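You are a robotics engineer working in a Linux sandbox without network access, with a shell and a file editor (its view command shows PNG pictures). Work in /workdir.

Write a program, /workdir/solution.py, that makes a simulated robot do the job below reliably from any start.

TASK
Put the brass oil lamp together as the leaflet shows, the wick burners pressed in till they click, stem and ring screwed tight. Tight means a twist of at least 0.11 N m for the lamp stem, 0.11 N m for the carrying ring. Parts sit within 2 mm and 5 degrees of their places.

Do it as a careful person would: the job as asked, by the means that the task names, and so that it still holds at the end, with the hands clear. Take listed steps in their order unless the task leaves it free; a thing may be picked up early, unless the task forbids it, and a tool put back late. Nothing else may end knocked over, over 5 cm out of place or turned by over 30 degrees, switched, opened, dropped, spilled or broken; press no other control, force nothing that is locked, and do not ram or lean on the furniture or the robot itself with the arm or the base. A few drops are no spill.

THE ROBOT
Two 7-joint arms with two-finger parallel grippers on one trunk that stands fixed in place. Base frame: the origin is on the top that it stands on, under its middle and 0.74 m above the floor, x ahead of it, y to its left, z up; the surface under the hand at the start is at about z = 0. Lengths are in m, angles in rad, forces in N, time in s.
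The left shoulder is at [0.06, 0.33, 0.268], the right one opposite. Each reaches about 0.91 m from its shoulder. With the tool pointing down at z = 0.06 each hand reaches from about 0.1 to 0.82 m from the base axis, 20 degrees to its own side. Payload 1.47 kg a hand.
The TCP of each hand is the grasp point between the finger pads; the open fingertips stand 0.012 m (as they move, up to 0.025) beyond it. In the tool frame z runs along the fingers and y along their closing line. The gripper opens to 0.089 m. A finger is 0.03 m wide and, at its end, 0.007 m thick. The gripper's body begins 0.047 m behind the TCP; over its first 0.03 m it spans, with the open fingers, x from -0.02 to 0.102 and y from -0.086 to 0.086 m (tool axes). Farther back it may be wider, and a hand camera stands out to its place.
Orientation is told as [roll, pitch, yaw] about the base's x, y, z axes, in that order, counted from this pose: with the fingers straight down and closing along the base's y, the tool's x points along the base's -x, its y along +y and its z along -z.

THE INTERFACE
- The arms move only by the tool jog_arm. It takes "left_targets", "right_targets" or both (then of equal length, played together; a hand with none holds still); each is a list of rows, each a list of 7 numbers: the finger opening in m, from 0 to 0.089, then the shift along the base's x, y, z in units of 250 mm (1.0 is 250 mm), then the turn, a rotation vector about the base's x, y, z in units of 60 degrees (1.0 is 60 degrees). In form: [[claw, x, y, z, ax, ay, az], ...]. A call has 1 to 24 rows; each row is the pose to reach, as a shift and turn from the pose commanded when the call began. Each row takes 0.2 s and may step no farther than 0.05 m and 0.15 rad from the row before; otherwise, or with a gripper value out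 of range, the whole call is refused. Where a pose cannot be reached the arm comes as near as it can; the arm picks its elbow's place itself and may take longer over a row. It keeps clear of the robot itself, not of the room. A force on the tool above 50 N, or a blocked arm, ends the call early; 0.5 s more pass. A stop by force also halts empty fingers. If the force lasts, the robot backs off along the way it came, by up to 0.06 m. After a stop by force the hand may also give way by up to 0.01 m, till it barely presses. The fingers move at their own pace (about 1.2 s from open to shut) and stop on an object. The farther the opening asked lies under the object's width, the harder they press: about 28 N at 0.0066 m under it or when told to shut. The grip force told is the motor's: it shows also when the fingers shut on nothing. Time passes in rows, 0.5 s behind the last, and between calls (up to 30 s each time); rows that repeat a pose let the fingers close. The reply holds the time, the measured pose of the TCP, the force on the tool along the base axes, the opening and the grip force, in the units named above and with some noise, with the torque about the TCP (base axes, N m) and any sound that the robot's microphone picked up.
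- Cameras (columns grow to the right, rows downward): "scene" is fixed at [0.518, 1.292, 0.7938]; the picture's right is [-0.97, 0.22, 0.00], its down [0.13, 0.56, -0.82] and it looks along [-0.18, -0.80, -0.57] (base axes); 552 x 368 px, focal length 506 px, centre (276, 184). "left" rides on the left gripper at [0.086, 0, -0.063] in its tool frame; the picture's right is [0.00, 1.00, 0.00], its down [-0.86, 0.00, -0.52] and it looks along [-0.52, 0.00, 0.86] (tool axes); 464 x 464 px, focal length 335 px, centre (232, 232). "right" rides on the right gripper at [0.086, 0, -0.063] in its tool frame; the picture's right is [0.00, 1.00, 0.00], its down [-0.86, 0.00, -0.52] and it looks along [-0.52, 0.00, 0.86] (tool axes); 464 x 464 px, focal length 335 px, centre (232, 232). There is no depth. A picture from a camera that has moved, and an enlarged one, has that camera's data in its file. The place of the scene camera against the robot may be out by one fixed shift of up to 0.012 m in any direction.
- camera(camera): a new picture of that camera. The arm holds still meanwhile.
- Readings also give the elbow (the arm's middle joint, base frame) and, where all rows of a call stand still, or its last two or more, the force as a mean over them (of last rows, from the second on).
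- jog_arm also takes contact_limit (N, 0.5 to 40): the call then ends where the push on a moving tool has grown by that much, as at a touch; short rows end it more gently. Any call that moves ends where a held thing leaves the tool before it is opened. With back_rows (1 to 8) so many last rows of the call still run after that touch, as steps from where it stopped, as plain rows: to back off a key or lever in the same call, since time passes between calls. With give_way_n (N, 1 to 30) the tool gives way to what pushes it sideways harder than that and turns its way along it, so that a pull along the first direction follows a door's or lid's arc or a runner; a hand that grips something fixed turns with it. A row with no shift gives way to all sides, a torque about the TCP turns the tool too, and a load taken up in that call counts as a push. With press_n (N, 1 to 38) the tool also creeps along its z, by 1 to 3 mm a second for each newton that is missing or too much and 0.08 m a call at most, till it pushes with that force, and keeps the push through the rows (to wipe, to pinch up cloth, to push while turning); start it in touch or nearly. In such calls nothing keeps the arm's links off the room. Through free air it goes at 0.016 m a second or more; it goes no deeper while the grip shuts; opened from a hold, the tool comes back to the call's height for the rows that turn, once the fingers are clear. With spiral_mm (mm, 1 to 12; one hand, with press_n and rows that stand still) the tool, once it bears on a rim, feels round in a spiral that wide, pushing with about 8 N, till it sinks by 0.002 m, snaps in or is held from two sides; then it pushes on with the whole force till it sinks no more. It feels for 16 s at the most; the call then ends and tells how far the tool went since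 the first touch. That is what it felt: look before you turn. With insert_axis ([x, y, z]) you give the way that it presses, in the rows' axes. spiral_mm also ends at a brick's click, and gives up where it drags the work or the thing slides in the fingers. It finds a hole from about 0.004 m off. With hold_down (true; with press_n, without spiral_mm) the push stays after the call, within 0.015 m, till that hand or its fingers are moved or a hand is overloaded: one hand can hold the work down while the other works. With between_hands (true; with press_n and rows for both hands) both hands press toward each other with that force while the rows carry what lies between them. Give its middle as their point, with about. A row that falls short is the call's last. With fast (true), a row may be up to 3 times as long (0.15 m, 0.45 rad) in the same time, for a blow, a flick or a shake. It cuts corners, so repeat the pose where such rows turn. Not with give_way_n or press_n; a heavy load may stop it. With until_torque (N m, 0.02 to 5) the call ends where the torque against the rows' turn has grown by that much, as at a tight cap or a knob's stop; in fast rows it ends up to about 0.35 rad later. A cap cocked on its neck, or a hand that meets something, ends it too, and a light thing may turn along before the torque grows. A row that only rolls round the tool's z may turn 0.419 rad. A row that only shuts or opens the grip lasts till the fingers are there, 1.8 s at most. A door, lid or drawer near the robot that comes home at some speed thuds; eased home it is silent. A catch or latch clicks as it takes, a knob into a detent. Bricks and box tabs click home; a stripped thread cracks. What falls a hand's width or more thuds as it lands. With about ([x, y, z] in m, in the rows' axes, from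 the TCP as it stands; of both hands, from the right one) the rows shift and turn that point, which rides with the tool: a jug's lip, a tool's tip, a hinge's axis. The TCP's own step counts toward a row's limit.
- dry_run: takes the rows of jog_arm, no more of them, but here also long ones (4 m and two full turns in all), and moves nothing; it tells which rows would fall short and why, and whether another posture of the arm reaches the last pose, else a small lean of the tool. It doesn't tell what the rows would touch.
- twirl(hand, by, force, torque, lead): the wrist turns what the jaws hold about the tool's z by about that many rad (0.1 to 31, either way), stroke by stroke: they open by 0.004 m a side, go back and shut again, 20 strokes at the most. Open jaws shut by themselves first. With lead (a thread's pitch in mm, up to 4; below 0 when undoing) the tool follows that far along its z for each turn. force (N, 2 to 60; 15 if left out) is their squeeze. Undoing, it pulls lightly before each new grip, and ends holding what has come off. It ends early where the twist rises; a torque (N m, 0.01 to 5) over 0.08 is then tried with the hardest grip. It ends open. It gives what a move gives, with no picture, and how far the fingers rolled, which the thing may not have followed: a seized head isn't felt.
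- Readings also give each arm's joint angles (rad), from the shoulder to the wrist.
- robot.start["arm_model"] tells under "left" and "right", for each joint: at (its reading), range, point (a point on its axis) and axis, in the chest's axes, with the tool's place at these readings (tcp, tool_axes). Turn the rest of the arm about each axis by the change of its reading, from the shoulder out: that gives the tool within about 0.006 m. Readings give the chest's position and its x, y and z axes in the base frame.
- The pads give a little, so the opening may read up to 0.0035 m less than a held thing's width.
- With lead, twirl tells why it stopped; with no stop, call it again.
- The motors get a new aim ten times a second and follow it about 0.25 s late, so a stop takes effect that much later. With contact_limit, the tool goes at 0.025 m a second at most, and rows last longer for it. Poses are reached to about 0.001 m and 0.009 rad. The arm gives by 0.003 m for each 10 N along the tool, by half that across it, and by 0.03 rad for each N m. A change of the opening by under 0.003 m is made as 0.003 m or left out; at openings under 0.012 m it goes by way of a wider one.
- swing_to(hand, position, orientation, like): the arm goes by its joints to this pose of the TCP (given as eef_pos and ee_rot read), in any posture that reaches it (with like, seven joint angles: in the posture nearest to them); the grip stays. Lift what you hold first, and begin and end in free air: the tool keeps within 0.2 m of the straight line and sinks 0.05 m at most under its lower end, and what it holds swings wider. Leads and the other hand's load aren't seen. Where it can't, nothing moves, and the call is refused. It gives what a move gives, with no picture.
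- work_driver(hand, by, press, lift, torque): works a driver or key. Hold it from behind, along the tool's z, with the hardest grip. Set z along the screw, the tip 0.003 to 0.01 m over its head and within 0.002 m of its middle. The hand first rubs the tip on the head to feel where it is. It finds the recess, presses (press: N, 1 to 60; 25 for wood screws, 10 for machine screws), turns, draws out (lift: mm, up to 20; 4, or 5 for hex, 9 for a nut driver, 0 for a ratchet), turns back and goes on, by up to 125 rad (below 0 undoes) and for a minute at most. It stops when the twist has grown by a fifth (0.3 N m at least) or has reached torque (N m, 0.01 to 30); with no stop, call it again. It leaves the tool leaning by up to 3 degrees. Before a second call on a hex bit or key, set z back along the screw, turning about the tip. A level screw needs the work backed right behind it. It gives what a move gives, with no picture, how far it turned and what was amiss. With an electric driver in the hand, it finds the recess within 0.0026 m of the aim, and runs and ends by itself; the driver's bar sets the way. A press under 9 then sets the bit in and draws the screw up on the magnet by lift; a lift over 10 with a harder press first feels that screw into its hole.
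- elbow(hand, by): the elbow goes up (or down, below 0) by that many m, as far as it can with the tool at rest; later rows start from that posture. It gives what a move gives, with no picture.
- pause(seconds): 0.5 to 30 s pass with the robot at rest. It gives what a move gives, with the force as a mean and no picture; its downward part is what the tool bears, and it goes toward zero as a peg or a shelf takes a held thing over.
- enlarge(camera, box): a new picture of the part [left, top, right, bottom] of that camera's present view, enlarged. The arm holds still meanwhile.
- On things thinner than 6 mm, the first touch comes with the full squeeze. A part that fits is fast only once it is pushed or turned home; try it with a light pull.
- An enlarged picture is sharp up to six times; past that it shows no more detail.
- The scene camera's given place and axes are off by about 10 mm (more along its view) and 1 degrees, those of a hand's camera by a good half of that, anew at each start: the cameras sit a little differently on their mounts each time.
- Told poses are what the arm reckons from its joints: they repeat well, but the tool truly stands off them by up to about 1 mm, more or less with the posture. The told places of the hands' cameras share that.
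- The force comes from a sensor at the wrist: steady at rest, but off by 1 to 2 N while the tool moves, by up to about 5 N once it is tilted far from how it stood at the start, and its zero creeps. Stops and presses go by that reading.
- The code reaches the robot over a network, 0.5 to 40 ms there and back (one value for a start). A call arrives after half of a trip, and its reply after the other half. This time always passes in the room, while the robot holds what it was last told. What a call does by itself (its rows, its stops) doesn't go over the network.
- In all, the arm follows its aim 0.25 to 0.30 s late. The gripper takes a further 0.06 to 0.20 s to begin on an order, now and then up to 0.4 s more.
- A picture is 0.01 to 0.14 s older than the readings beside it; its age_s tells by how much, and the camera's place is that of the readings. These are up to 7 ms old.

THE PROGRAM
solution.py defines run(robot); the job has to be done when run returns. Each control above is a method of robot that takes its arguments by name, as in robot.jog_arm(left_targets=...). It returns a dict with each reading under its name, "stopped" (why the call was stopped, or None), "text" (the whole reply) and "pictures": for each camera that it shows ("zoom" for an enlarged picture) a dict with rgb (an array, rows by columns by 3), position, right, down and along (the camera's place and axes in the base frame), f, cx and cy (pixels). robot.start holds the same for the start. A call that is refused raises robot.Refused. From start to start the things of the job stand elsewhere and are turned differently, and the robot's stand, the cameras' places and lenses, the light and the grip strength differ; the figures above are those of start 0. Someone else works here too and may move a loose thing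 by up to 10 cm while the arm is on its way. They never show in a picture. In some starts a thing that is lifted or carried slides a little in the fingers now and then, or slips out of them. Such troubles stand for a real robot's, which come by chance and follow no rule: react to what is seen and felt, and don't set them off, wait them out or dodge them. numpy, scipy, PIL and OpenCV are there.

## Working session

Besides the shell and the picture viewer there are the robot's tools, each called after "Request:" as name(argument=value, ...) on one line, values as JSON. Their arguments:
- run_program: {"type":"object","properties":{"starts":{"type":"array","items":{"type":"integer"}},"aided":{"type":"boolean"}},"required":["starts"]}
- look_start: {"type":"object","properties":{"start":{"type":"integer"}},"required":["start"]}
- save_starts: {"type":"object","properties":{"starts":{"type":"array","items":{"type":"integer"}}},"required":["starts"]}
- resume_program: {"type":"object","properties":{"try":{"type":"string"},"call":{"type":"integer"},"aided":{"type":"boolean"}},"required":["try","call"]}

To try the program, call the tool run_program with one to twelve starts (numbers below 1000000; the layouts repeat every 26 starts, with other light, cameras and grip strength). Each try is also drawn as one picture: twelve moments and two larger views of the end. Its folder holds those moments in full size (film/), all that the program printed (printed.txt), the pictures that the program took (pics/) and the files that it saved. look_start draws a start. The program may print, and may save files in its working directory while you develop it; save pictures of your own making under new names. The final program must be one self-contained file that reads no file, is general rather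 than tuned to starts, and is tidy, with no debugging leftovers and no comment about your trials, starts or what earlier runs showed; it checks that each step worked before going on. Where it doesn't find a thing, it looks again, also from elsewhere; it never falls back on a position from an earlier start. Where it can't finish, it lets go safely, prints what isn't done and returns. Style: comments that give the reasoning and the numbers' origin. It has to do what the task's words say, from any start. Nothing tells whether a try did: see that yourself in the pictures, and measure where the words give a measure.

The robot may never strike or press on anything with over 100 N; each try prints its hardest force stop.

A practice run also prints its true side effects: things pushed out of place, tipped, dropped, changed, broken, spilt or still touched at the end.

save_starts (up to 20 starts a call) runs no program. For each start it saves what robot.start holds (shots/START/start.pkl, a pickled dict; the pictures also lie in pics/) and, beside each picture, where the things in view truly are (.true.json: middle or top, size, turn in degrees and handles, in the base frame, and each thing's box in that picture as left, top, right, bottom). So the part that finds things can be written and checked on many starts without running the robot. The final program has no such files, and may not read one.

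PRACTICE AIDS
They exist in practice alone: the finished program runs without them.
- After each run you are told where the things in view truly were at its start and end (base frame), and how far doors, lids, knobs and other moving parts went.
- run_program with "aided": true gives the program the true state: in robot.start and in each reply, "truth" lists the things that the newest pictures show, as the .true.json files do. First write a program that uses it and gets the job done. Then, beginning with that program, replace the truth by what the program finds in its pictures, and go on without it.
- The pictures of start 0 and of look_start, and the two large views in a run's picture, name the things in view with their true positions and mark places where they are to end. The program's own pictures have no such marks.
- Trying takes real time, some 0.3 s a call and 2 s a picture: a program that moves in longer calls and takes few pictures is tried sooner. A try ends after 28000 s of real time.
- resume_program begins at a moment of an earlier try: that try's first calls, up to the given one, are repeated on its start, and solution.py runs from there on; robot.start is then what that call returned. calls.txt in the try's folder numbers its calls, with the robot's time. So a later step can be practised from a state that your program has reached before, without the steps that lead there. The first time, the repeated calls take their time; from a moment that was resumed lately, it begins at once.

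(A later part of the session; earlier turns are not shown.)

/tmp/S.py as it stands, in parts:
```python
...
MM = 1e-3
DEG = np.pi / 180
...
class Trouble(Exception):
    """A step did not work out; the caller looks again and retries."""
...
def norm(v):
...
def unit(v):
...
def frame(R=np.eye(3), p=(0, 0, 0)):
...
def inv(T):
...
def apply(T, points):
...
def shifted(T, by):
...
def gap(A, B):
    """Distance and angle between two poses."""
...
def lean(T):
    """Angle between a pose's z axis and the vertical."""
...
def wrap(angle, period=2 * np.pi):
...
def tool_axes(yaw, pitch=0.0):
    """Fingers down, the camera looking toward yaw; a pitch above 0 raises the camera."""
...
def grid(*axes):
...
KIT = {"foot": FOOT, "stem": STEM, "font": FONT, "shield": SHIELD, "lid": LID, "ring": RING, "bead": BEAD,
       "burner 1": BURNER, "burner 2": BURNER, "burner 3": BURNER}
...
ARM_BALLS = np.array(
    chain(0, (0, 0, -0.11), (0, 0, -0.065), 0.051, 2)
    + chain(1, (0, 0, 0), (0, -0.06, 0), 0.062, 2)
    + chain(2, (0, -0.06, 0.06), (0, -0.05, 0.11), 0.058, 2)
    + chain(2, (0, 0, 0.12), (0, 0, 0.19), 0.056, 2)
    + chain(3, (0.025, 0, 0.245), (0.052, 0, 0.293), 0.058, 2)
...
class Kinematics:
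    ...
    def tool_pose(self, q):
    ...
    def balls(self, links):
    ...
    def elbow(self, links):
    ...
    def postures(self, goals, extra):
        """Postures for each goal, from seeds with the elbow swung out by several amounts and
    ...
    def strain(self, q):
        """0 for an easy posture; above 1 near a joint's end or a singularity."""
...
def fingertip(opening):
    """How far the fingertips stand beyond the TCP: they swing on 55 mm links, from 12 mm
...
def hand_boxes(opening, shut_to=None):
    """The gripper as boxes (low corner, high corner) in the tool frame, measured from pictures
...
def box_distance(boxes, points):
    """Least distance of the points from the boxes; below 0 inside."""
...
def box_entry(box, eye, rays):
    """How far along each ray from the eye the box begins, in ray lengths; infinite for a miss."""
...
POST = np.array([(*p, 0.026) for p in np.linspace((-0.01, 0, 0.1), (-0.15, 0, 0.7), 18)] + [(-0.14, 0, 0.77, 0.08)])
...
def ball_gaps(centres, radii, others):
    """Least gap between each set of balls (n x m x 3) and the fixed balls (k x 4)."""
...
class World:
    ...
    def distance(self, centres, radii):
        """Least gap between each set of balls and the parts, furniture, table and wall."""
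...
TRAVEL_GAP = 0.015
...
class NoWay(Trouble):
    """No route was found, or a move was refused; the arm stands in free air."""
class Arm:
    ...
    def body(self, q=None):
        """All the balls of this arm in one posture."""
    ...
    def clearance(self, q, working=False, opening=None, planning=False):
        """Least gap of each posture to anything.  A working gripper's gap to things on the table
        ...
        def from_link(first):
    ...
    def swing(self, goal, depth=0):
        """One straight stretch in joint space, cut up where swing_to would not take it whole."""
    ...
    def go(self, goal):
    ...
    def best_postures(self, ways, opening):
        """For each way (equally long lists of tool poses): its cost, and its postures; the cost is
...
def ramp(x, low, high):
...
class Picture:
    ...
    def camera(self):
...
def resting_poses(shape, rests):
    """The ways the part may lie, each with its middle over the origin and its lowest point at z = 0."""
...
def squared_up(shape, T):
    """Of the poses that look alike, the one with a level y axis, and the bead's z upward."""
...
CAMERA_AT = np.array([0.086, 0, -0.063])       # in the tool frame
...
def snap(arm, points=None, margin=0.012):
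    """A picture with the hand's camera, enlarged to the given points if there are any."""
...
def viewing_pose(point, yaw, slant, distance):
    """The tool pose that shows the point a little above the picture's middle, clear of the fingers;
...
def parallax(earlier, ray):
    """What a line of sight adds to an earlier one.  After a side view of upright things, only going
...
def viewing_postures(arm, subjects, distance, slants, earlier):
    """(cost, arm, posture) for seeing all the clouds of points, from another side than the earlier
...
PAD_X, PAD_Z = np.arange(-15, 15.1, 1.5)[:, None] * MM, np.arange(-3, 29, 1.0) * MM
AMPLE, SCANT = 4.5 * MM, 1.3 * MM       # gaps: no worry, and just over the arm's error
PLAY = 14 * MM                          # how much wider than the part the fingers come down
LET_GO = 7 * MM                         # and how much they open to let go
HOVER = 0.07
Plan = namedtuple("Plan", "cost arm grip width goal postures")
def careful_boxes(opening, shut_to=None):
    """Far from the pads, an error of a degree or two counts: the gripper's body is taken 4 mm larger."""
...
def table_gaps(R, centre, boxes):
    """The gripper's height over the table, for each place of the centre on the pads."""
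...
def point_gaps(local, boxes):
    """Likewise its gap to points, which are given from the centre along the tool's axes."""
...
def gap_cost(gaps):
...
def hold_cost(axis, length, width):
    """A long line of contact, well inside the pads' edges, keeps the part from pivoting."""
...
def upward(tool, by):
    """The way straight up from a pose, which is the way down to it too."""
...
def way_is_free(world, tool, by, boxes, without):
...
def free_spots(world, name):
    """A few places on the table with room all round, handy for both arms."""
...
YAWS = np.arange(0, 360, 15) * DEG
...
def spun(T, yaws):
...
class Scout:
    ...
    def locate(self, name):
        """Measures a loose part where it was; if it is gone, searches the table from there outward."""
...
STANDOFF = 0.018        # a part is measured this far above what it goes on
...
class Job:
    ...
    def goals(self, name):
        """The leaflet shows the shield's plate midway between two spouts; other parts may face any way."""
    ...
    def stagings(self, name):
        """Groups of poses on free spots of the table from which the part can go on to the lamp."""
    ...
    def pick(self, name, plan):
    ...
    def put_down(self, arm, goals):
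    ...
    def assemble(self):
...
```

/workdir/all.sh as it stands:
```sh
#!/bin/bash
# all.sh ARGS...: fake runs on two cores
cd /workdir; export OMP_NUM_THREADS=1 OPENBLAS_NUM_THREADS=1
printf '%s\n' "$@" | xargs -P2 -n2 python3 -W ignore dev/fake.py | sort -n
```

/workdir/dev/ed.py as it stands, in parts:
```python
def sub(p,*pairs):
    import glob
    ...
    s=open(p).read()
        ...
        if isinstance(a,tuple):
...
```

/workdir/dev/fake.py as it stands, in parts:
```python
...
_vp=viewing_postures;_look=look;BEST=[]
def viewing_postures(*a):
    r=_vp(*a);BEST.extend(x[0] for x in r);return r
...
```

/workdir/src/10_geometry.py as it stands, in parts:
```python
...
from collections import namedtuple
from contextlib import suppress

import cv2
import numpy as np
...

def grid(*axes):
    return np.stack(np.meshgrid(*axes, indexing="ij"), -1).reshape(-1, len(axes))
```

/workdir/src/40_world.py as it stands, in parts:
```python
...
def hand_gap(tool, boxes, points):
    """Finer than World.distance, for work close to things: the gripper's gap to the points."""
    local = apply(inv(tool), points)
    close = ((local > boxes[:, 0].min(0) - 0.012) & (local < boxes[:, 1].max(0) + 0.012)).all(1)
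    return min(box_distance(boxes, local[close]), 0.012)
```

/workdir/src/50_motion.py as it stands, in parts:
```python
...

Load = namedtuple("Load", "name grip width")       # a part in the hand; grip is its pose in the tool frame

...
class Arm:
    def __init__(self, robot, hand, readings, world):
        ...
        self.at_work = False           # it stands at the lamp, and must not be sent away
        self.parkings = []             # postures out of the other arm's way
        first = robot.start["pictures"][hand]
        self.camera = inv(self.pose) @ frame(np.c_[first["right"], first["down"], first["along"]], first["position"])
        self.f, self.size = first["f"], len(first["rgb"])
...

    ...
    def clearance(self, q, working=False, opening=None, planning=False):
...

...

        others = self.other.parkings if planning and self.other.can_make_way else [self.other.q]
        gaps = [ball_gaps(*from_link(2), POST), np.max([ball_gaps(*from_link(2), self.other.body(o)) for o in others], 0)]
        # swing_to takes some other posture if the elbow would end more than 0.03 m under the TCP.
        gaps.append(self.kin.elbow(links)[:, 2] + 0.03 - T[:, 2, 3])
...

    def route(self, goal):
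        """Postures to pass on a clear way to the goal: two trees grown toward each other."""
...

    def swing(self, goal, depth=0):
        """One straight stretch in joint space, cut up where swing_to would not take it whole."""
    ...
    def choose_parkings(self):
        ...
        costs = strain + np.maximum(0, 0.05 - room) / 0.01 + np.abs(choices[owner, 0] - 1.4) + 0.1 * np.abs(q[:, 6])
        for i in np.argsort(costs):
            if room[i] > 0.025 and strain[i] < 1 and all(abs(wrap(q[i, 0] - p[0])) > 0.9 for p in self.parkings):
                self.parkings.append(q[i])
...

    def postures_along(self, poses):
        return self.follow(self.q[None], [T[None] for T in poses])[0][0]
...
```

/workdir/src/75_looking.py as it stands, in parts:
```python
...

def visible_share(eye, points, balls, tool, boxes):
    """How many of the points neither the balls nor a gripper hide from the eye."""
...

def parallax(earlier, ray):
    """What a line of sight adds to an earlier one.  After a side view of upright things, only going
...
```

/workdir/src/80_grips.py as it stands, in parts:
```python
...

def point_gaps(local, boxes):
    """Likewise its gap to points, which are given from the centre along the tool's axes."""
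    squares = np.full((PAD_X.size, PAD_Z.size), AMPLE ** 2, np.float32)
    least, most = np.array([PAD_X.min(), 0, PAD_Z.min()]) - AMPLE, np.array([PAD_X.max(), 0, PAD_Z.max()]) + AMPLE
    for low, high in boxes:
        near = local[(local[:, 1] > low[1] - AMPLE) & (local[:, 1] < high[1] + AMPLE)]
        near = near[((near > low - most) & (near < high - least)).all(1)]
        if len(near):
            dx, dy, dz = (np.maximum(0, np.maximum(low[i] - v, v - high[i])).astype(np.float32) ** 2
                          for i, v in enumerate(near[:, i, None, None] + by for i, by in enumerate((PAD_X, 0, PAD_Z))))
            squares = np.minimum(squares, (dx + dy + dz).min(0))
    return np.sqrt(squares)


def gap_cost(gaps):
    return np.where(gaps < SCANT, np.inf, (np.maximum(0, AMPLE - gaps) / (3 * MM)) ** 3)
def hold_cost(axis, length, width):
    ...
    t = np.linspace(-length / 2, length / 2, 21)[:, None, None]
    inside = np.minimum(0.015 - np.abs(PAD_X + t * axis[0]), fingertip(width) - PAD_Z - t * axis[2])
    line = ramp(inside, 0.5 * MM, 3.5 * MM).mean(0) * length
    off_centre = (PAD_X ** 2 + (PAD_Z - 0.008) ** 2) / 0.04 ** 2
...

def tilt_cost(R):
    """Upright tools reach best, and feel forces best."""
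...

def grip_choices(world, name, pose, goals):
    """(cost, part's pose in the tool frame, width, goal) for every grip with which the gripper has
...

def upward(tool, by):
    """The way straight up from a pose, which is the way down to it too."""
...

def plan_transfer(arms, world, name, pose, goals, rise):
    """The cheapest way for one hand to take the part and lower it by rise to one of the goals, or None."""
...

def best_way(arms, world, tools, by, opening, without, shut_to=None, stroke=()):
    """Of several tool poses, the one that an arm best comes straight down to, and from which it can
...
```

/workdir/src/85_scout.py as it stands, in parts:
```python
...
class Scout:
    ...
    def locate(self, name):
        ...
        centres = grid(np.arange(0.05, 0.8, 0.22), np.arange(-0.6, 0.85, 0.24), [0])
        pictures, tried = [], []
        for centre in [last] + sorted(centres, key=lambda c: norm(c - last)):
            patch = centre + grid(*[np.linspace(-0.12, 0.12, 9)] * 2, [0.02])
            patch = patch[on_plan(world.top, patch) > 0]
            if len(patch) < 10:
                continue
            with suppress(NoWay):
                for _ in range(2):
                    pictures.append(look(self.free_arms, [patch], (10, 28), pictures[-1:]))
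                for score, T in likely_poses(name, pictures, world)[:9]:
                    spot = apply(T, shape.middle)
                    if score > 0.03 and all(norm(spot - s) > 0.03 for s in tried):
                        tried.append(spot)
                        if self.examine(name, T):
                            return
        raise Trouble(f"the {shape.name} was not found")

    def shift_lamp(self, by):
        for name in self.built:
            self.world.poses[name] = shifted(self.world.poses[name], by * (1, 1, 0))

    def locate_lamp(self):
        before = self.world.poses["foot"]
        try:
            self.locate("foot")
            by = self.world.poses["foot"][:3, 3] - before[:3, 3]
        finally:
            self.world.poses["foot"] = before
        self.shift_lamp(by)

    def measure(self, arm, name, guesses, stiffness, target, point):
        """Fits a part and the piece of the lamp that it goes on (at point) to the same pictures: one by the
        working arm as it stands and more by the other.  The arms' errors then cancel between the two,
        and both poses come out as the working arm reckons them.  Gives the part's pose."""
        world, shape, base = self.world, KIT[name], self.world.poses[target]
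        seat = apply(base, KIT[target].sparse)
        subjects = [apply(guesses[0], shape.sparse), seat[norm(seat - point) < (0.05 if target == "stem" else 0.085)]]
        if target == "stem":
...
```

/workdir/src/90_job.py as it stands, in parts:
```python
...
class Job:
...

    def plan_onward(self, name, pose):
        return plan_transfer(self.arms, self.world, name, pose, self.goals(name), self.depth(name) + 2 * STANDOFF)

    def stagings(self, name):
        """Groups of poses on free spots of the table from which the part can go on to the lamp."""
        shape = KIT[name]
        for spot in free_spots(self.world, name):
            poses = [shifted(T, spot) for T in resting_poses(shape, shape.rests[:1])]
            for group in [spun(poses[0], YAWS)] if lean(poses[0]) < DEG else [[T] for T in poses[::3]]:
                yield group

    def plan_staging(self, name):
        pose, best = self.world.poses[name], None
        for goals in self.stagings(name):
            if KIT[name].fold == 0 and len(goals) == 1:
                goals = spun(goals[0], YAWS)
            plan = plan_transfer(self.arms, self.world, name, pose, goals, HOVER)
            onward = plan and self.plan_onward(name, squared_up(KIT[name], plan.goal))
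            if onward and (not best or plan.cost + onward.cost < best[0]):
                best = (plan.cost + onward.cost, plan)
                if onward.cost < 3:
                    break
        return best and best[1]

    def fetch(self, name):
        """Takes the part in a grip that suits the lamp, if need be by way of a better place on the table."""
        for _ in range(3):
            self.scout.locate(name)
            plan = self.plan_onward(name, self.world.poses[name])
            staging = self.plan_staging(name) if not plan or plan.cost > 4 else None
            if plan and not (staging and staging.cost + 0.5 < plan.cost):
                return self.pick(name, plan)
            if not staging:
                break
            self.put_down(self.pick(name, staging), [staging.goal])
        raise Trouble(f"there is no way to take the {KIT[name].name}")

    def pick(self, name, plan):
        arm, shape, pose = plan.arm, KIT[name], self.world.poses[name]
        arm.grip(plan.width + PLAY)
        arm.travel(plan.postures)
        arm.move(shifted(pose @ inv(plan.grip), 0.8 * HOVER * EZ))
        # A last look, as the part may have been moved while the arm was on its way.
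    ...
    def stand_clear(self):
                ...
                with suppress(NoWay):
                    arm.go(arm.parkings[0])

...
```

```bash
cd /workdir && export OMP_NUM_THREADS=1 OPENBLAS_NUM_THREADS=1 && cat > dev/why.py <<'E'
# explains failed routes
exec(open('/workdir/dev/fake.py').read().split("if __name__")[0])
def gaps_of(self,q,working=False):
    links=self.kin.links(q);arm,radii,link=self.kin.balls(links),ARM_BALLS[:,4],ARM_BALLS[:,0];B=self.body(q);sel=np.r_[link>=2,np.ones(len(B)-len(link),bool)];c,r=B[None,sel,:3],B[sel,3]
    O=self.other.body();D=norm(c[0][:,None]-O[:,:3])-r[:,None]-O[:,3];i,j=np.unravel_index(D.argmin(),D.shape)
    return f"q{q} tcp{self.kin.tool_pose(q)[0,:3,3]} all{self.clearance(q)[0]*1e3:.0f} post{ball_gaps(c,r,POST)[0]*1e3:.0f} other{D.min()*1e3:.0f}({i+4},{j}) world{self.world.distance(c,r)[0]*1e3:.0f} elbow{(self.kin.elbow(links)[0,2]+.03-self.kin.tool_pose(q)[0,2,3])*1e3:.0f}"
_route=Arm.route
def route(self,goal):
    try: return _route(self,goal)
    except NoWay:
        _print(self.hand,[f.name for f in traceback.extract_stack()[-6:-1]],'\n from',gaps_of(self,self.q),'\n to  ',gaps_of(self,goal),'\n other',gaps_of(self.other,self.other.q),'\n line',(self.clearance(np.linspace(self.q,goal,25))*1e3).round().astype(int));raise
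Arm.route=route
ATTEMPTS=1
for arg in [a for a in sys.argv[1:] if a[0]!='-']:
    job=setup(*map(int,arg.split(':')))
    try: job.assemble()
    except Trouble as e: _print(arg,CUR,e)
E
python3 -W ignore dev/why.py 3 0 17
```

```text
right ['_fpick', 'pick', 'travel', 'make_room', 'go'] 
 from q[ 1.3   0.75 -0.16  0.81  0.12  1.57  2.65] tcp[0.28 0.29 0.29] all82 post157 other82(28,3) world185 elbow191 
 to   q[-1.29 -0.83 -0.46  2.09 -0.34  1.82  0.48] tcp[-0.09 -0.54  0.41] all62 post79 other344(9,5) world62 elbow123 
 other q[ 0.07 -0.21 -0.64  2.14  0.42  1.12  1.56] tcp[0.47 0.5  0.28] all84 post206 other84(4,28) world256 elbow310 
 line [  82  139  136  109   75    4  -61 -123 -178 -223 -258 -283 -298 -303 -298 -284 -262 -233 -198 -158 -116  -71  -26   19   62]
3 ['stem'] no clear way for the right arm
right ['thread_on', 'enter', 'line_up', 'make_room', 'go'] 
 from q[ 0.1  -0.35  0.35  2.15  0.98  1.18  1.58] tcp[0.38 0.02 0.38] all35 post204 other35(33,21) world46 elbow208 
 to   q[-1.26 -0.84 -0.47  2.08 -0.36  1.83  0.5 ] tcp[-0.09 -0.54  0.41] all68 post80 other342(9,14) world68 elbow120 
 other q[ 0.89 -0.15 -0.22  2.04 -0.41  1.79 -0.6 ] tcp[0.36 0.22 0.3 ] all7 post223 other35(21,33) world7 elbow298 
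 line [  35   17  -10  -35  -58  -78 -102 -125 -145 -160 -170 -177 -178 -177 -174 -166 -155 -139 -119  -95  -68  -38   -5   30   68]
0 ['bead'] no clear way for the right arm
right ['screw_in_stem', 'reach_for', 'travel', 'make_room', 'go'] 
 from q[ 0.85 -0.15  0.1   2.36  1.16  0.57  1.52] tcp[0.31 0.13 0.25] all89 post221 other137(23,23) world89 elbow345 
 to   q[-1.29 -0.83 -0.46  2.09 -0.34  1.82  0.48] tcp[-0.09 -0.54  0.41] all61 post78 other402(8,34) world61 elbow123 
 other q[ 1.35 -1.33 -0.61  2.46 -0.63  1.89 -1.47] tcp[0.29 0.32 0.3 ] all32 post292 other137(23,23) world32 elbow109 
 line [  89   86   51   16   13  -22  -56  -93 -129 -161 -187 -208 -222 -230 -231 -224 -211 -193 -173 -146 -114  -76  -33   13   61]
17 ['stem'] no clear way for the right arm
```

```bash
cd /workdir && export OMP_NUM_THREADS=1 OPENBLAS_NUM_THREADS=1 && python3 -W ignore -m cProfile -o /tmp/p.prof dev/fake.py 13 && python3 -c "
import pstats;s=pstats.Stats('/tmp/p.prof');s.sort_stats('cumtime').print_stats('S.py',32)" | tail -36 | cut -c1-110
```

```text
13 ok 140s sw129 

   ncalls  tottime  percall  cumtime  percall filename:lineno(function)
        1    0.000    0.000  139.027  139.027 /tmp/S.py:2198(assemble)
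        9    0.000    0.000  139.027   15.447 /tmp/S.py:2170(mount)
        9    0.001    0.000   93.100   10.344 /tmp/S.py:2011(enter)
        9    0.002    0.000   92.980   10.331 /tmp/S.py:1959(line_up)
        9    0.000    0.000   84.635    9.404 /tmp/S.py:1892(fetch)
       53    0.002    0.000   62.687    1.183 /tmp/S.py:1430(look)
        9    0.021    0.002   62.424    6.936 /tmp/S.py:1868(plan_onward)
        9    0.040    0.004   62.397    6.933 /tmp/S.py:1553(plan_transfer)
        4    0.000    0.000   62.344   15.586 /tmp/S.py:2054(thread_on)
     3318    0.001    0.000   61.489    0.019 /tmp/S.py:1434(<genexpr>)
       91    0.522    0.006   61.478    0.676 /tmp/S.py:1396(viewing_postures)
        3    0.000    0.000   46.682   15.561 /tmp/S.py:2076(press_in)
        9    2.331    0.259   45.618    5.069 /tmp/S.py:1501(grip_choices)
       25    0.004    0.000   41.859    1.674 /tmp/S.py:1753(measure)
     8230    2.202    0.000   41.072    0.005 /tmp/S.py:565(clearance)
      147    0.096    0.001   38.952    0.265 /tmp/S.py:709(best_postures)
       16    0.002    0.000   38.249    2.391 /tmp/S.py:1996(inspect)
    17899   23.132    0.001   34.897    0.002 /tmp/S.py:1469(point_gaps)
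    15448    0.651    0.000   29.082    0.002 /tmp/S.py:1511(room_cost)
     8811    0.050    0.000   23.909    0.003 /tmp/S.py:1421(<genexpr>)
     5398   13.482    0.002   23.855    0.004 /tmp/S.py:1379(visible_share)
        9    0.000    0.000   20.890    2.321 /tmp/S.py:1713(locate)
        9    0.000    0.000   20.890    2.321 /tmp/S.py:1696(examine)
        2    0.000    0.000   20.652   10.326 /tmp/S.py:2096(run_down)
     2004    2.163    0.001   18.091    0.009 /tmp/S.py:311(solve)
        1    0.000    0.000   16.555   16.555 /tmp/S.py:2134(screw_in_stem)
       36    0.067    0.002   16.514    0.459 /tmp/S.py:1557(reaching)
    29593   13.360    0.000   15.094    0.001 /tmp/S.py:429(ball_gaps)
    43089   10.722    0.000   13.897    0.000 /tmp/S.py:280(links)
      149    0.074    0.000   13.515    0.091 /tmp/S.py:333(postures)
        1    0.000    0.000   13.446   13.446 /tmp/S.py:2143(screw_on_ring)
    25336    0.403    0.000    9.379    0.000 /tmp/S.py:558(body)
```

```bash
cd /workdir && python3 - <<'E'
exec(open('dev/ed.py').read())
sub('50',("    def route(self, goal):","    def swing(self"),'''    def route(self, goal, rounds=250):
        """Postures to pass on a clear way to the goal: two trees are grown toward each other."""
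        start = self.q
        ends = self.clearance(np.array([start, goal]))

        def advance(a, b):
            """The postures from a toward b as far as they are clear, and whether that is all the way."""
            q = np.linspace(a, b, int(np.abs(b - a).max() / 0.04) + 2)
            # An end that stands close to something may be left and reached, with a growing gap.
            need = np.minimum(*(g - 0.003 + 0.03 * norm(q - e) for g, e in zip(ends, (start, goal))))
            for first in range(0, len(q), 16):
                clear = self.clearance(q[first:first + 16]) >= need[first:first + 16].clip(None, TRAVEL_GAP)
                if not clear.all():
                    return q[:first + clear.argmin()], False
            return q, True

        def shortened(path):
            last = next((i for i in range(len(path) - 1, 1, -1) if advance(path[0], path[i])[1]), 1)
            return [path[last]] + (shortened(path[last:]) if last < len(path) - 1 else [])

        if advance(start, goal)[1]:
            return [goal]
        trees = [[start]], [[goal]]
        for n in range(rounds):
            middle = start + self.dice.random() * (goal - start) + [0, -0.2, 0, -0.2, 0, 0, 0]    # biased upward
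            target = np.clip(self.dice.normal(middle, min(0.2 + n / 50, 1.2)), self.kin.low + 0.1, self.kin.high - 0.1)
            for tree in trees[::1 if n % 2 else -1]:
                path = min(tree, key=lambda p: norm((p[-1] - target) * JOINT_WEIGHTS) + 0.1 * len(p))
                q, arrived = advance(path[-1], target)
                q = q if arrived else q[:-4]
                if len(q) < 3 or self.kin.strain(q[-1:])[0] > 1.2:
                    break
                target = q[-1]
                tree.append(path + [target])
            else:
                if arrived:
                    return shortened(trees[0][-1] + trees[1][-1][-2::-1])
        raise NoWay(f"no clear way for the {self.hand} arm")

''',
"Load = namedtuple","JOINT_WEIGHTS = (1, 1, 0.8, 0.8, 0.4, 0.4, 0.15)      # roughly how far each joint moves the hand\n\nLoad = namedtuple",
"        first = robot.start[\"pictures\"][hand]\n","        self.dice = np.random.default_rng(0)\n        first = robot.start[\"pictures\"][hand]\n",
"        self.parkings = []             # postures out of the other arm's way","        self.parkings = []             # (posture, its balls) for standing out of the other arm's way",
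'''        others = self.other.parkings if planning and self.other.can_make_way else [self.other.q]
        gaps = [ball_gaps(*from_link(2), POST), np.max([ball_gaps(*from_link(2), self.other.body(o)) for o in others], 0)]
''','''        others = [b for _, b in self.other.parkings] if planning and self.other.can_make_way else [self.other.body()]
        gaps = [ball_gaps(*from_link(2), POST), np.max([ball_gaps(*from_link(2), b) for b in others], 0)]
''',
("        for i in np.argsort(costs):\n            if room[i] > 0.025","    def postures_along"),'''        tried = []
        for i in np.argsort(costs):
            if room[i] > 0.025 and strain[i] < 1 and all(abs(wrap(q[i, 0] - p[0])) > 0.9 for p, _ in self.parkings) \\
                    and all(norm(q[i, :3] - p[:3]) > 0.8 for p in tried):
                tried.append(q[i])
                with suppress(NoWay):
                    self.route(q[i], 40)
                    self.parkings.append((q[i], self.body(q[i])))

    @property
    def can_make_way(self):
        return bool(self.parkings) and not self.load and not self.at_work

    def make_room(self, postures, ample=False):
        """Has the other arm go to a near parking place, if it is in the way of any of these postures."""
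        needed, other = np.vstack([self.body(q) for q in postures]), self.other

        def room(balls):
            return min(ball_gaps(needed[None, :, :3], needed[:, 3], balls)[0], 0.25 if ample else 0.08)

        present = room(other.body())
        if other.can_make_way and (ample or present < 0.04):
            for q, balls in sorted(other.parkings, key=lambda p: 0.003 * norm(p[0] - other.q) - room(p[1])):
                with suppress(NoWay):
                    return other.go(q) if room(balls) > present else None
            raise NoWay(f"the {other.hand} arm cannot make way")

    def travel(self, postures):
        """Goes to the last of the postures, once there is room for all of them."""
        self.make_room(postures)
        try:
            self.go(postures[-1])
        except NoWay:
            self.make_room([*postures, *np.linspace(self.q, postures[-1], 5)], ample=True)
            self.go(postures[-1])

''')
sub('90',"arm.go(arm.parkings[0])","arm.go(arm.parkings[0][0])")
sub('75',("def viewing_postures",None),'''def viewing_postures(arms, subjects, distances, slants, earlier):
    """(cost, arm, posture) for seeing all the clouds of points, from another side than the earlier
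    pictures did."""
    points = np.vstack(subjects)
    middle = (points.min(0) + points.max(0)) / 2
    things = arms[0].world.tree().data
    things = things[(norm(things - middle) < 0.4) & (things[:, 2] > points[:, 2].min())]
    things = things[cKDTree(points).query(things, distance_upper_bound=0.02)[0] > 0.008]
    fixed = np.vstack([POST, np.c_[things, np.full(len(things), 0.005)]])
    subjects = [s[::len(s) // 30 + 1] for s in subjects]

    def sight_cost(T, balls, *gripper):
        eye = apply(T, CAMERA_AT)
        seen = min(visible_share(eye, s, balls, *gripper) for s in subjects)
        apart = min([parallax(unit(p.camera[:3, 3] - middle), unit(eye - middle)) for p in earlier] + [0.8])
        return 5 * (1 - seen) + 6 * (0.8 - apart) + 6 * (apart < 0.15) + 5 * norm(eye - middle) if seen > 0.25 else np.inf

    poses = [viewing_pose(middle, yaw * DEG, slant * DEG, d) for yaw, slant, d in grid(range(0, 360, 20), slants, distances)]
    hopes = np.array([sight_cost(T, fixed) for T in poses])      # what a view costs at the least
    order = np.argsort(hopes)[:np.isfinite(hopes).sum()]
    options = [(0, arm, arm.q) for arm in arms if in_view(arm, points, slants)]
    ranked = []
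    for batch in np.array_split(order, len(order) // 30 + 1):
        if not len(batch) or sum(r[0] < hopes[batch[0]] + 1.5 for r in ranked) >= 3:
            break
        for arm in arms:
            costs, q = arm.best_postures([[poses[i]] for i in batch], arm.width)
            options += [(cost + 0.6 + 0.15 * norm(p - arm.q), arm, p) for cost, p in zip(costs, q[:, 0]) if np.isfinite(cost)]
        while options:
            cost, arm, posture = options.pop()
            if arm.clearance(posture, planning=True)[0] > 0.02:
                balls = np.vstack([fixed, arm.body(posture)[:len(ARM_BALLS)], arm.other.body()[:len(ARM_BALLS)]])
                cost += sight_cost(arm.kin.tool_pose(posture)[0], balls, arm.other.pose, hand_boxes(arm.other.width))
                ranked += [(cost + 0.5 * (arm.clearance(posture)[0] < 0.02), arm, posture)] * int(np.isfinite(cost))
    return sorted(ranked, key=lambda r: r[0])


def in_view(arm, points, slants):
    """Whether the points are in the picture as it is, above the fingers, and seen from a fitting height."""
    view = arm.pose @ arm.camera
    x, y, depth = apply(inv(view), points).T
    slant = np.arccos(unit(view[:3, 3] - points.mean(0))[2]) / DEG
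    return ((np.abs(x) < 0.55 * depth) & (np.abs(y + 0.23 * depth) < 0.33 * depth)).all() \\
        and min(slants) - 12 < slant < max(slants) + 12


def look(arms, subjects, slants, earlier=(), margin=0.012):
    """One of the arms goes to where it sees the subjects best, and takes a picture of them.  Where no
    near place is any good, a far one does, since the picture can be enlarged."""
    points = np.vstack(subjects)
    near = 0.17 + 0.55 * min(np.ptp(points, axis=0).max() + 2 * margin, 0.3)
    wider = np.linspace(max(min(slants) - 20, 0), min(max(slants) + 15, 88), 6)
    for more, angles, worst in (((0, 0.1), slants, 7), ((0, 0.1, 0.2, 0.32, 0.45), wider, np.inf)):
        for cost, arm, posture in viewing_postures(arms, subjects, near + np.array(more), angles, earlier)[:3]:
            if cost < worst:
                with suppress(NoWay):
                    arm.travel([posture])
                    return snap(arm, points, margin)
    raise NoWay("there is no place to look from")
''',
("def visible_share","def parallax"),'''def visible_share(eye, points, balls, tool=None, boxes=()):
    """How many of the points neither the balls nor a gripper hide from the eye."""
    rays, centres = points - eye, balls[:, :3] - eye
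    close = norm(np.cross(centres, unit(rays.mean(0)))) < norm(rays - rays.mean(0)).max() + balls[:, 3]
    centres, radii = centres[close], balls[close, 3:]
    abreast = centres @ unit(rays).T
    along = np.clip(abreast, 0, norm(rays))
    seen = ((centres ** 2).sum(1)[:, None] - 2 * along * abreast + along ** 2 > radii ** 2).all(0)
    for box in boxes:
        seen &= box_entry(box, (eye - tool[:3, 3]) @ tool[:3, :3], rays @ tool[:3, :3]) > 1
    return seen.mean()


''')
E
time ./all.sh 0 3 14 16 | cut -c1-400
```

```text
0 ok 301s sw159 burner 3 STAGE c1.1 r w14 p0>0 r-0; ring STAGE c3.3 l w16 p-40>-40 r-0
3 ok 156s sw130 burner 3 STAGE c1.0 r w14 p-0>0 r-0; ring STAGE c1.5 r w16 p13>13 r0
14 ok 79s sw119 
16 FAIL 201s sw132 !! ring: there is no way to take the carrying ring
real	7m38.307s
user	11m47.003s
sys	0m13.564s
```

```bash
cd /workdir && python3 - <<'E'
exec(open('dev/ed.py').read())
sub('80',("def point_gaps","def gap_cost"),'''def point_gaps(local, boxes):
    """Likewise its gap to points, which are given from the centre along the tool's axes."""
    squares = np.full((PAD_X.size, PAD_Z.size), AMPLE ** 2, np.float32)
    least, most = np.array([PAD_X.min(), 0, PAD_Z.min()]) - AMPLE, np.array([PAD_X.max(), 0, PAD_Z.max()]) + AMPLE
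    local = inside(local, boxes[:, 0].min(0) - most, boxes[:, 1].max(0) - least)
    for low, high in boxes if len(local) else []:
        near = inside(local, low - most, high - least)
        if len(near):
            dx, dy, dz = (np.maximum(0, np.maximum(low[i] - v, v - high[i])).astype(np.float32) ** 2
                          for i, v in enumerate(near[:, i, None, None] + by for i, by in enumerate((PAD_X, 0, PAD_Z))))
            squares = np.minimum(squares, (dx + dy + dz).min(0))
    return np.sqrt(squares)


''',
'''    inside = np.minimum(0.015 - np.abs(PAD_X + t * axis[0]), fingertip(width) - PAD_Z - t * axis[2])
    line = ramp(inside, 0.5 * MM''','''    from_edge = np.minimum(0.015 - np.abs(PAD_X + t * axis[0]), fingertip(width) - PAD_Z - t * axis[2])
    line = ramp(from_edge, 0.5 * MM''',
("def grip_choices","def upward"),"",
("def plan_transfer","def best_way"),'''class Grips:
    """Searches the ways to move one part, while all else stays where it is."""

    def __init__(self, arms, world, name):
        self.arms, self.world, self.name, self.shape = arms, world, name, KIT[name]
        self.surroundings, self.rooms, self.reaches = {}, {}, {}        # results that are asked for again and again

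    def room_cost(self, hold, T, R, play):
        """With the part at T and the tool's axes R in the part's frame, for each place on the pads."""
        place, R = apply(T, hold.centre), T[:3, :3] @ R
        if R[2, 2] > 0.1 or abs(R[2, 1]) > 0.72:
            return np.inf
        spot = tuple(place.round(4))
        key = (hold, play, spot, *R.round(3).ravel())
        if key not in self.rooms:
            boxes = careful_boxes(hold.width + play, hold.width)
            gaps = table_gaps(R, place, boxes)
            if gaps.max() >= SCANT:
                if spot not in self.surroundings:
                    self.surroundings[spot] = self.world.points(place, [self.name]) - place
                gaps = np.minimum(gaps, point_gaps(self.surroundings[spot] @ R, boxes))
            self.rooms[key] = np.float32(gap_cost(gaps) + tilt_cost(R)) if gaps.max() >= SCANT else np.inf
        return self.rooms[key]

    def choices(self, pose, goals):
        """(cost, part's pose in the tool frame, width, goal) for every grip with which the gripper has
        room both where the part lies and at a goal."""
        choices = []
        for hold in self.shape.holds:
            for pitch, side in grid(np.arange(-180, 180, 7.5), hold.sides) * DEG:
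                R = hold.axes @ tool_axes(side, pitch)
                if goals[0][2, :3] @ R[:, 2] > 0.1:
                    continue
                cost = self.room_cost(hold, pose, R, PLAY)
                if np.isfinite(cost).any():
                    cost = cost + own_cost(self.shape, hold, side, pitch)
                for goal in goals if np.isfinite(cost).any() else []:
                    total = cost + self.room_cost(hold, goal, R, LET_GO)
                    i, k = np.unravel_index(total.argmin(), total.shape)
                    if np.isfinite(total[i, k]):
                        grip = frame(R.T, (PAD_X[i, 0], 0, PAD_Z[k]) - R.T @ hold.centre)
                        choices.append((total[i, k], grip, hold.width, goal))
        return sorted(choices, key=lambda c: c[0])

    def reaching(self, arm, tools, by):
        """Costs and postures, worked out once for tool poses within a centimetre or so of each other."""
        keys = [(arm, by, *T[:3, :3].round(2).ravel(), *(T[:3, 3] / 0.012).round()) for T in tools]
        new = {key: upward(T, by) for key, T in zip(keys, tools) if key not in self.reaches}
        if new:
            opening = self.shape.holds[0].width + PLAY
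            self.reaches.update(zip(new, zip(*arm.best_postures(list(new.values()), opening))))
        return [self.reaches[key] for key in keys]

    def plan(self, pose, goals, rise):
        """The cheapest way for one hand to take the part and lower it by rise to one of the goals, or None."""
        choices, best = self.choices(pose, goals), None
        for first in range(0, len(choices), 200):
            batch, plans = choices[first:first + 200], []
            if best and best.cost < batch[0][0] + 0.7:
                break
            for arm in self.arms:
                takes = self.reaching(arm, [pose @ inv(c[1]) for c in batch], HOVER)
                takes = [(c, take) for c, take in zip(batch, takes) if np.isfinite(take[0])]
                puts = self.reaching(arm, [c[3] @ inv(c[1]) for c, _ in takes], rise)
                plans += [Plan(c[0] + take[0] + put[0], arm, *c[1:], take[1]) for (c, take), put in zip(takes, puts)]
            for plan in sorted(plans, key=lambda p: p.cost)[:40]:
                if plan.cost >= (best.cost if best else np.inf):
                    break
                boxes = hand_boxes(plan.width + PLAY, plan.width)
                if way_is_free(self.world, pose @ inv(plan.grip), HOVER, boxes, [self.name]):
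                    best = plan
        return best


''',
"def tilt_cost(R):",'''@lru_cache(maxsize=None)
def own_cost(shape, hold, side, pitch):
    """How well the pads hold the part, and how clear of it the rest of the gripper stays."""
    R, boxes = hold.axes @ tool_axes(side, pitch), careful_boxes(hold.width + PLAY, hold.width)
    local = (shape.cloud - hold.centre) @ R
    beside = local[np.abs(local[:, 1]) > hold.width / 2 + 0.5 * MM]       # the rest lies between the pads
    gaps = np.minimum(point_gaps(beside, boxes[[0, 1, 2, 4, 5, 6]]), point_gaps(local, boxes[[3, *range(7, 13)]]))
    return np.float32(hold_cost(hold.axes[:, 2] @ R, hold.length, hold.width) + gap_cost(gaps))


def tilt_cost(R):''')
sub('10',"from contextlib import suppress\n","from contextlib import suppress\nfrom functools import lru_cache\n",
"def grid(*axes):",'''def inside(points, low, high):
    """The points that lie in a box."""
    for i in (1, 2, 0):
        points = points[(points[:, i] > low[i]) & (points[:, i] < high[i])]
    return points


def grid(*axes):''')
sub('40',('    local = apply(inv(tool), points)\n    close',None),'''    close = inside(apply(inv(tool), points), boxes[:, 0].min(0) - 0.012, boxes[:, 1].max(0) + 0.012)
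    return min(box_distance(boxes, close), 0.012)

''')
sub('90',("    def plan_onward","    def pick"),'''    def stagings(self, name):
        """For each of a few free spots of the table, the part lying there as usual, turned every way."""
        shape = KIT[name]
        for spot in free_spots(self.world, name):
            poses = [shifted(T, spot) for T in resting_poses(shape, shape.rests[:1])]
            yield spun(poses[0], YAWS) if lean(poses[0]) < DEG else poses[::2]

    def plan_taking(self, name):
        """The best plan that takes the part to the lamp, or to a better place on the table if the two
        moves are much easier than the one.  Gives the plan, and whether it leads to the lamp."""
        shape, pose, grips = KIT[name], self.world.poses[name], Grips(self.arms, self.world, name)
        to_lamp = self.goals(name), self.depth(name) + 2 * STANDOFF
        direct = grips.plan(pose, *to_lamp)
        best = (direct.cost - 1.5 if direct else np.inf, direct)
        for poses in self.stagings(name):
            while poses and best[0] > 3.5:
                plan = grips.plan(pose, poses if shape.fold else [G for T in poses for G in spun(T, YAWS[::12])], HOVER)
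                if not plan or plan.cost > best[0]:
                    break
                onward = grips.plan(squared_up(shape, plan.goal), *to_lamp)
                if onward:
                    best = min(best, (max(plan.cost, onward.cost), plan), key=lambda b: b[0])
                poses = [T for T in poses if gap(squared_up(shape, T), squared_up(shape, plan.goal))[1] > 50 * DEG]
        return best[1], best[1] is direct

    def fetch(self, name):
        """Takes the part in a grip that suits the lamp, if need be by way of a better place on the table."""
        for _ in range(3):
            self.scout.locate(name)
            plan, direct = self.plan_taking(name)
            if not plan:
                break
            arm = self.pick(name, plan)
            if direct:
                return arm
            self.put_down(arm, [plan.goal])
        raise Trouble(f"there is no way to take the {KIT[name].name}")

''')
s=open('dev/why.py').read()
s=s.replace("ATTEMPTS=1","""_plan=Grips.plan
def plan(self,pose,goals,rise):
    p=_plan(self,pose,goals,rise)
    if not p and len(SHOWN)<5:
        ch=self.choices(pose,goals);SHOWN.append(1);o=[]
        for a in self.arms:
            t=np.isfinite([x[0] for x in self.reaching(a,[pose@inv(c[1]) for c in ch],HOVER)]);g=np.isfinite([x[0] for x in self.reaching(a,[c[3]@inv(c[1]) for c in ch],rise)]);o.append((a.hand[0],int(t.sum()),int(g.sum())))
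        _print('NONE',self.name,pose[:3,3],'z',pose[:3,2],'->',goals[0][:3,3],len(ch),o,'pitches',sorted({round(np.arcsin((pose@inv(c[1]))[2,0])/DEG) for c in ch}))
    return p
Grips.plan=plan;SHOWN=[]
_asm=Job.mount
def skip(self,name,step):
    only=[a[2:] for a in sys.argv if a.startswith('--')]
    if not only or name.split()[0] in only: return _asm(self,name,step)
    self.world.poses[name]=self.goals(name)[0];self.built.append(name)
Job.mount=skip
ATTEMPTS=1""")
open('dev/why.py','w').write(s)
E
export OMP_NUM_THREADS=1 OPENBLAS_NUM_THREADS=1; time python3 -W ignore dev/why.py 16 --ring; python3 -c "
import pickle;L=pickle.load(open('dev/layouts.pkl','rb'));print(L[16]['wall'],L[16]['leaflet'][:3,3],{k:v[:3,3].round(2) for k,v in L[16]['poses'].items()})";python3 montage.py 1 1.5 shots/16/pics/000_scene.png
```

```text
(array([ 9.99999173e-01,  1.28555402e-03, -4.61435062e-05]), np.float64(0.6837448943690592)) [ 0.474 -0.198  0.   ] {'foot': array([ 0.19, -0.18,  0.  ]), 'stem': array([0.31, 0.09, 0.01]), 'font': array([ 0.39, -0.39,  0.  ]), 'shield': array([0.39, 0.14, 0.03]), 'lid': array([ 0.16, -0.01,  0.  ]), 'ring': array([ 0.19, -0.43,  0.01]), 'bead': array([0.18, 0.11, 0.  ]), 'burner 1': array([ 0.34, -0.24,  0.  ]), 'burner 2': array([ 0.18, -0.6 ,  0.01]), 'burner 3': array([ 0.4 , -0.31,  0.01])}Traceback (most recent call last):
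  File "/workdir/dev/why.py", line 31, in <module>
    job=setup(*map(int,arg.split(':')))
  File "<string>", line 89, in setup
  File "/tmp/S.py", line 685, in choose_parkings
    self.route(q[i], 40)
    ~~~~~~~~~~^^^^^^^^^^
TypeError: route() takes 2 positional arguments but 3 were given

real	0m1.161s
user	0m0.837s
sys	0m0.161s
```

View /tmp/m.png

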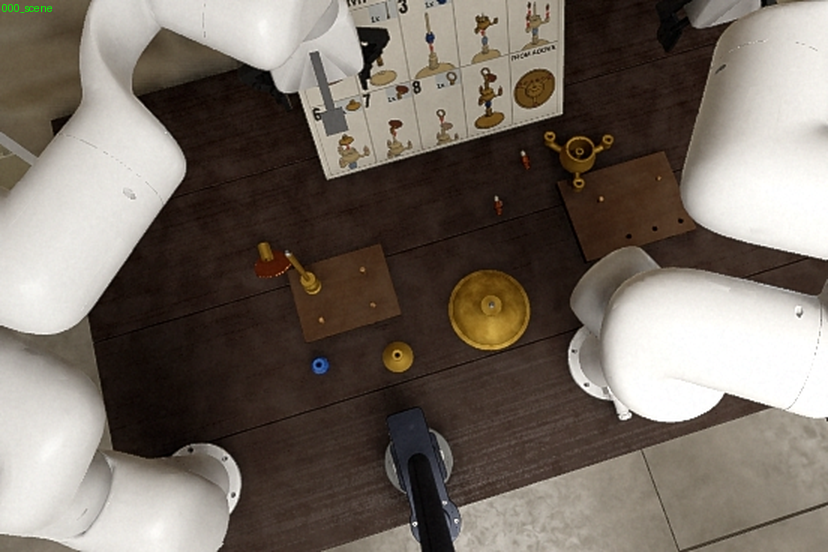

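```bash
cd /workdir && export OMP_NUM_THREADS=1 OPENBLAS_NUM_THREADS=1; python3 - <<'E'
exec(open('dev/ed.py').read())
sub('dev/why.py',"def route(self,goal):\n    try: return _route(self,goal)","def route(self,goal,*a):\n    if a: return _route(self,goal,*a)\n    try: return _route(self,goal)")
E
time python3 -W ignore dev/why.py 16 --ring; python3 -c "
import pickle;L=pickle.load(open('dev/layouts.pkl','rb'));print(L[16]['start']['arm_model']['right']['range'])"
```

```text
NONE ring [ 0.19 -0.43  0.01] z [ 0.08  0.99 -0.09] -> [ 0.19 -0.18  0.23] 0 [('l', 0, 0), ('r', 0, 0)] pitches []
NONE ring [ 0.19 -0.43  0.01] z [ 0.08  0.99 -0.09] -> [0.48 0.19 0.01] 24 [('l', 0, 24), ('r', 0, 20)] pitches [-5, 5]
NONE ring [ 0.19 -0.43  0.01] z [ 0.08  0.99 -0.09] -> [0.42 0.27 0.01] 24 [('l', 0, 24), ('r', 0, 16)] pitches [-5, 5]
NONE ring [ 0.19 -0.43  0.01] z [ 0.08  0.99 -0.09] -> [ 0.36 -0.11  0.01] 21 [('l', 0, 21), ('r', 0, 20)] pitches [-5, 5]
NONE ring [ 0.19 -0.43  0.01] z [ 0.08  0.99 -0.09] -> [0.32 0.29 0.01] 24 [('l', 0, 22), ('r', 0, 20)] pitches [-5, 5]
16 ['ring'] there is no way to take the carrying ring
[[-3.05433, 3.05433], [-2.02458, 2.05949], [-3.05433, 3.05433], [-0.05236, 3.15905], [-3.05433, 3.05433], [-1.65806, 3.10669], [-3.05433, 3.05433]]
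real	0m6.198s
user	0m5.750s
sys	0m0.415s
```

```bash
cd /workdir && export OMP_NUM_THREADS=1 OPENBLAS_NUM_THREADS=1; python3 - <<'E'
exec(open('dev/ed.py').read())
sub('90',"            yield spun(poses[0], YAWS) if lean(poses[0]) < DEG else poses[::2]\n",
"""            flips = [0] if shape.fold == 1 else [0, np.pi]
            yield spun(poses[0], YAWS) if lean(poses[0]) < DEG else [G for T in poses[::2] for G in spun(T, flips)]
""","poses if shape.fold else [G for T in poses for G in spun(T, YAWS[::12])], HOVER","poses, HOVER",
"poses = [T for T in poses if gap(squared_up(shape, T), squared_up(shape, plan.goal))[1] > 50 * DEG]","poses = [T for T in poses if norm((T - plan.goal)[:3, 2]) > 0.8]       # try another heading")
sub('80',"if goals[0][2, :3] @ R[:, 2] > 0.1:","if (ups @ R[:, 2]).min() > 0.1:","        choices = []\n","        choices, ups = [], np.array(goals)[:, 2, :3]\n")
E
time ./all.sh $(seq 0 25) > /tmp/all.txt; cut -c1-330 /tmp/all.txt
```

```text
Still running in the background as job /tmp/bash_jobs.1000/1bb0f03ae808 (pid 20527).
```

```bash
cd /workdir && cut -c1-300 /tmp/all.txt
```

```text
0 ok 89s sw161 burner 3 STAGE c1.0 r w14 p0>0 r-0; ring STAGE c2.1 r w16 p2>2 r0
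1 FAIL 13s sw27 !! bead: there is no way to take the glazed bead
2 ok 76s sw127 
3 ok 73s sw115 burner 3 STAGE c1.0 r w14 p-0>0 r-0
4 ok 77s sw139 burner 3 STAGE c2.9 r w14 p-22>-23 r0; ring c6.6 r w16 p-23>67 r-0
5 FAIL 33s sw71 !! burner 2: there is no way to take the wick burner
6 ok 76s sw110 
7 ok 65s sw123 
8 ok 73s sw128 
9 ok 69s sw147 burner 2 STAGE c1.7 l w14 p-7>-8 r0
10 ok 75s sw151 
11 ok 68s sw124 
12 ok 81s sw190 burner 3 STAGE c5.3 r w33 p52>52 r0
13 ok 63s sw127 
14 ok 68s sw108 
15 ok 68s sw151 
16 FAIL 95s sw132 !! ring: there is no way to take the carrying ring
17 ok 65s sw115 
18 FAIL 85s sw68 burner 2 STAGE c2.9 l w33 p-15>-15 r-0; !! burner 2: there is no place to look from
19 ok 60s sw130 
20 ok 80s sw145 ring c4.6 r w44 p5>-90 r-0
21 FAIL 27s sw50 !! burner 1: no hand gets there
22 ok 65s sw122 burner 3 STAGE c3.1 r w14 p22>23 r-0
23 ok 79s sw147 burner 1 STAGE c1.1 r w14 p-0>0 r0
24 ok 63s sw117 
25 ok 72s sw132 burner 1 STAGE c3.5 r w33 p-23>-23 r0; burner 3 STAGE c1.0 r w14 p-0>0 r0
```

```bash
cd /workdir && export OMP_NUM_THREADS=1 OPENBLAS_NUM_THREADS=1; (python3 -W ignore dev/why.py 1 --bead; python3 -W ignore dev/why.py 16 --ring )> /tmp/a.txt & python3 -W ignore dev/why.py 5 18 --burner; wait; cat /tmp/a.txt; python3 montage.py 2 1.2 shots/1/pics/000_scene.png shots/5/pics/000_scene.png shots/18/pics/000_scene.png shots/21/pics/000_scene.png
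```

```text
NONE burner 2 [0.33 0.16 0.01] z [ 1.   -0.01 -0.  ] -> [0.29 0.21 0.14] 0 [('l', 0, 0), ('r', 0, 0)] pitches []
NONE burner 2 [0.33 0.16 0.01] z [ 1.   -0.01 -0.  ] -> [ 0.42 -0.26  0.01] 0 [('l', 0, 0), ('r', 0, 0)] pitches []
NONE burner 2 [0.33 0.16 0.01] z [ 1.   -0.01 -0.  ] -> [ 0.54 -0.26  0.01] 0 [('l', 0, 0), ('r', 0, 0)] pitches []
NONE burner 2 [0.33 0.16 0.01] z [ 1.   -0.01 -0.  ] -> [ 0.32 -0.28  0.01] 0 [('l', 0, 0), ('r', 0, 0)] pitches []
NONE burner 2 [0.33 0.16 0.01] z [ 1.   -0.01 -0.  ] -> [ 0.42 -0.36  0.01] 0 [('l', 0, 0), ('r', 0, 0)] pitches []
5 ['burner 2'] there is no way to take the wick burner
NONE bead [0.08 0.45 0.01] z [0.99 0.16 0.01] -> [0.17 0.16 0.09] 38 [('l', 0, 17), ('r', 0, 10)] pitches [-14, -7, 14]
NONE bead [0.08 0.45 0.01] z [0.99 0.16 0.01] -> [ 0.48 -0.06  0.  ] 0 [('l', 0, 0), ('r', 0, 0)] pitches []
NONE bead [0.08 0.45 0.01] z [0.99 0.16 0.01] -> [ 0.5  -0.16  0.  ] 0 [('l', 0, 0), ('r', 0, 0)] pitches []
NONE bead [0.08 0.45 0.01] z [0.99 0.16 0.01] -> [ 0.4  -0.26  0.  ] 0 [('l', 0, 0), ('r', 0, 0)] pitches []
NONE bead [0.08 0.45 0.01] z [0.99 0.16 0.01] -> [ 0.3  -0.28  0.  ] 0 [('l', 0, 0), ('r', 0, 0)] pitches []
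1 ['bead'] there is no way to take the glazed bead
NONE ring [ 0.19 -0.43  0.01] z [ 0.08  0.99 -0.09] -> [ 0.19 -0.18  0.23] 0 [('l', 0, 0), ('r', 0, 0)] pitches []
NONE ring [ 0.19 -0.43  0.01] z [ 0.08  0.99 -0.09] -> [0.48 0.19 0.01] 24 [('l', 0, 24), ('r', 0, 20)] pitches [-5, 5]
NONE ring [ 0.19 -0.43  0.01] z [ 0.08  0.99 -0.09] -> [0.42 0.27 0.01] 24 [('l', 0, 24), ('r', 0, 16)] pitches [-5, 5]
NONE ring [ 0.19 -0.43  0.01] z [ 0.08  0.99 -0.09] -> [ 0.36 -0.11  0.01] 21 [('l', 0, 21), ('r', 0, 20)] pitches [-5, 5]
NONE ring [ 0.19 -0.43  0.01] z [ 0.08  0.99 -0.09] -> [0.32 0.29 0.01] 24 [('l', 0, 22), ('r', 0, 20)] pitches [-5, 5]
16 ['ring'] there is no way to take the carrying ring
```

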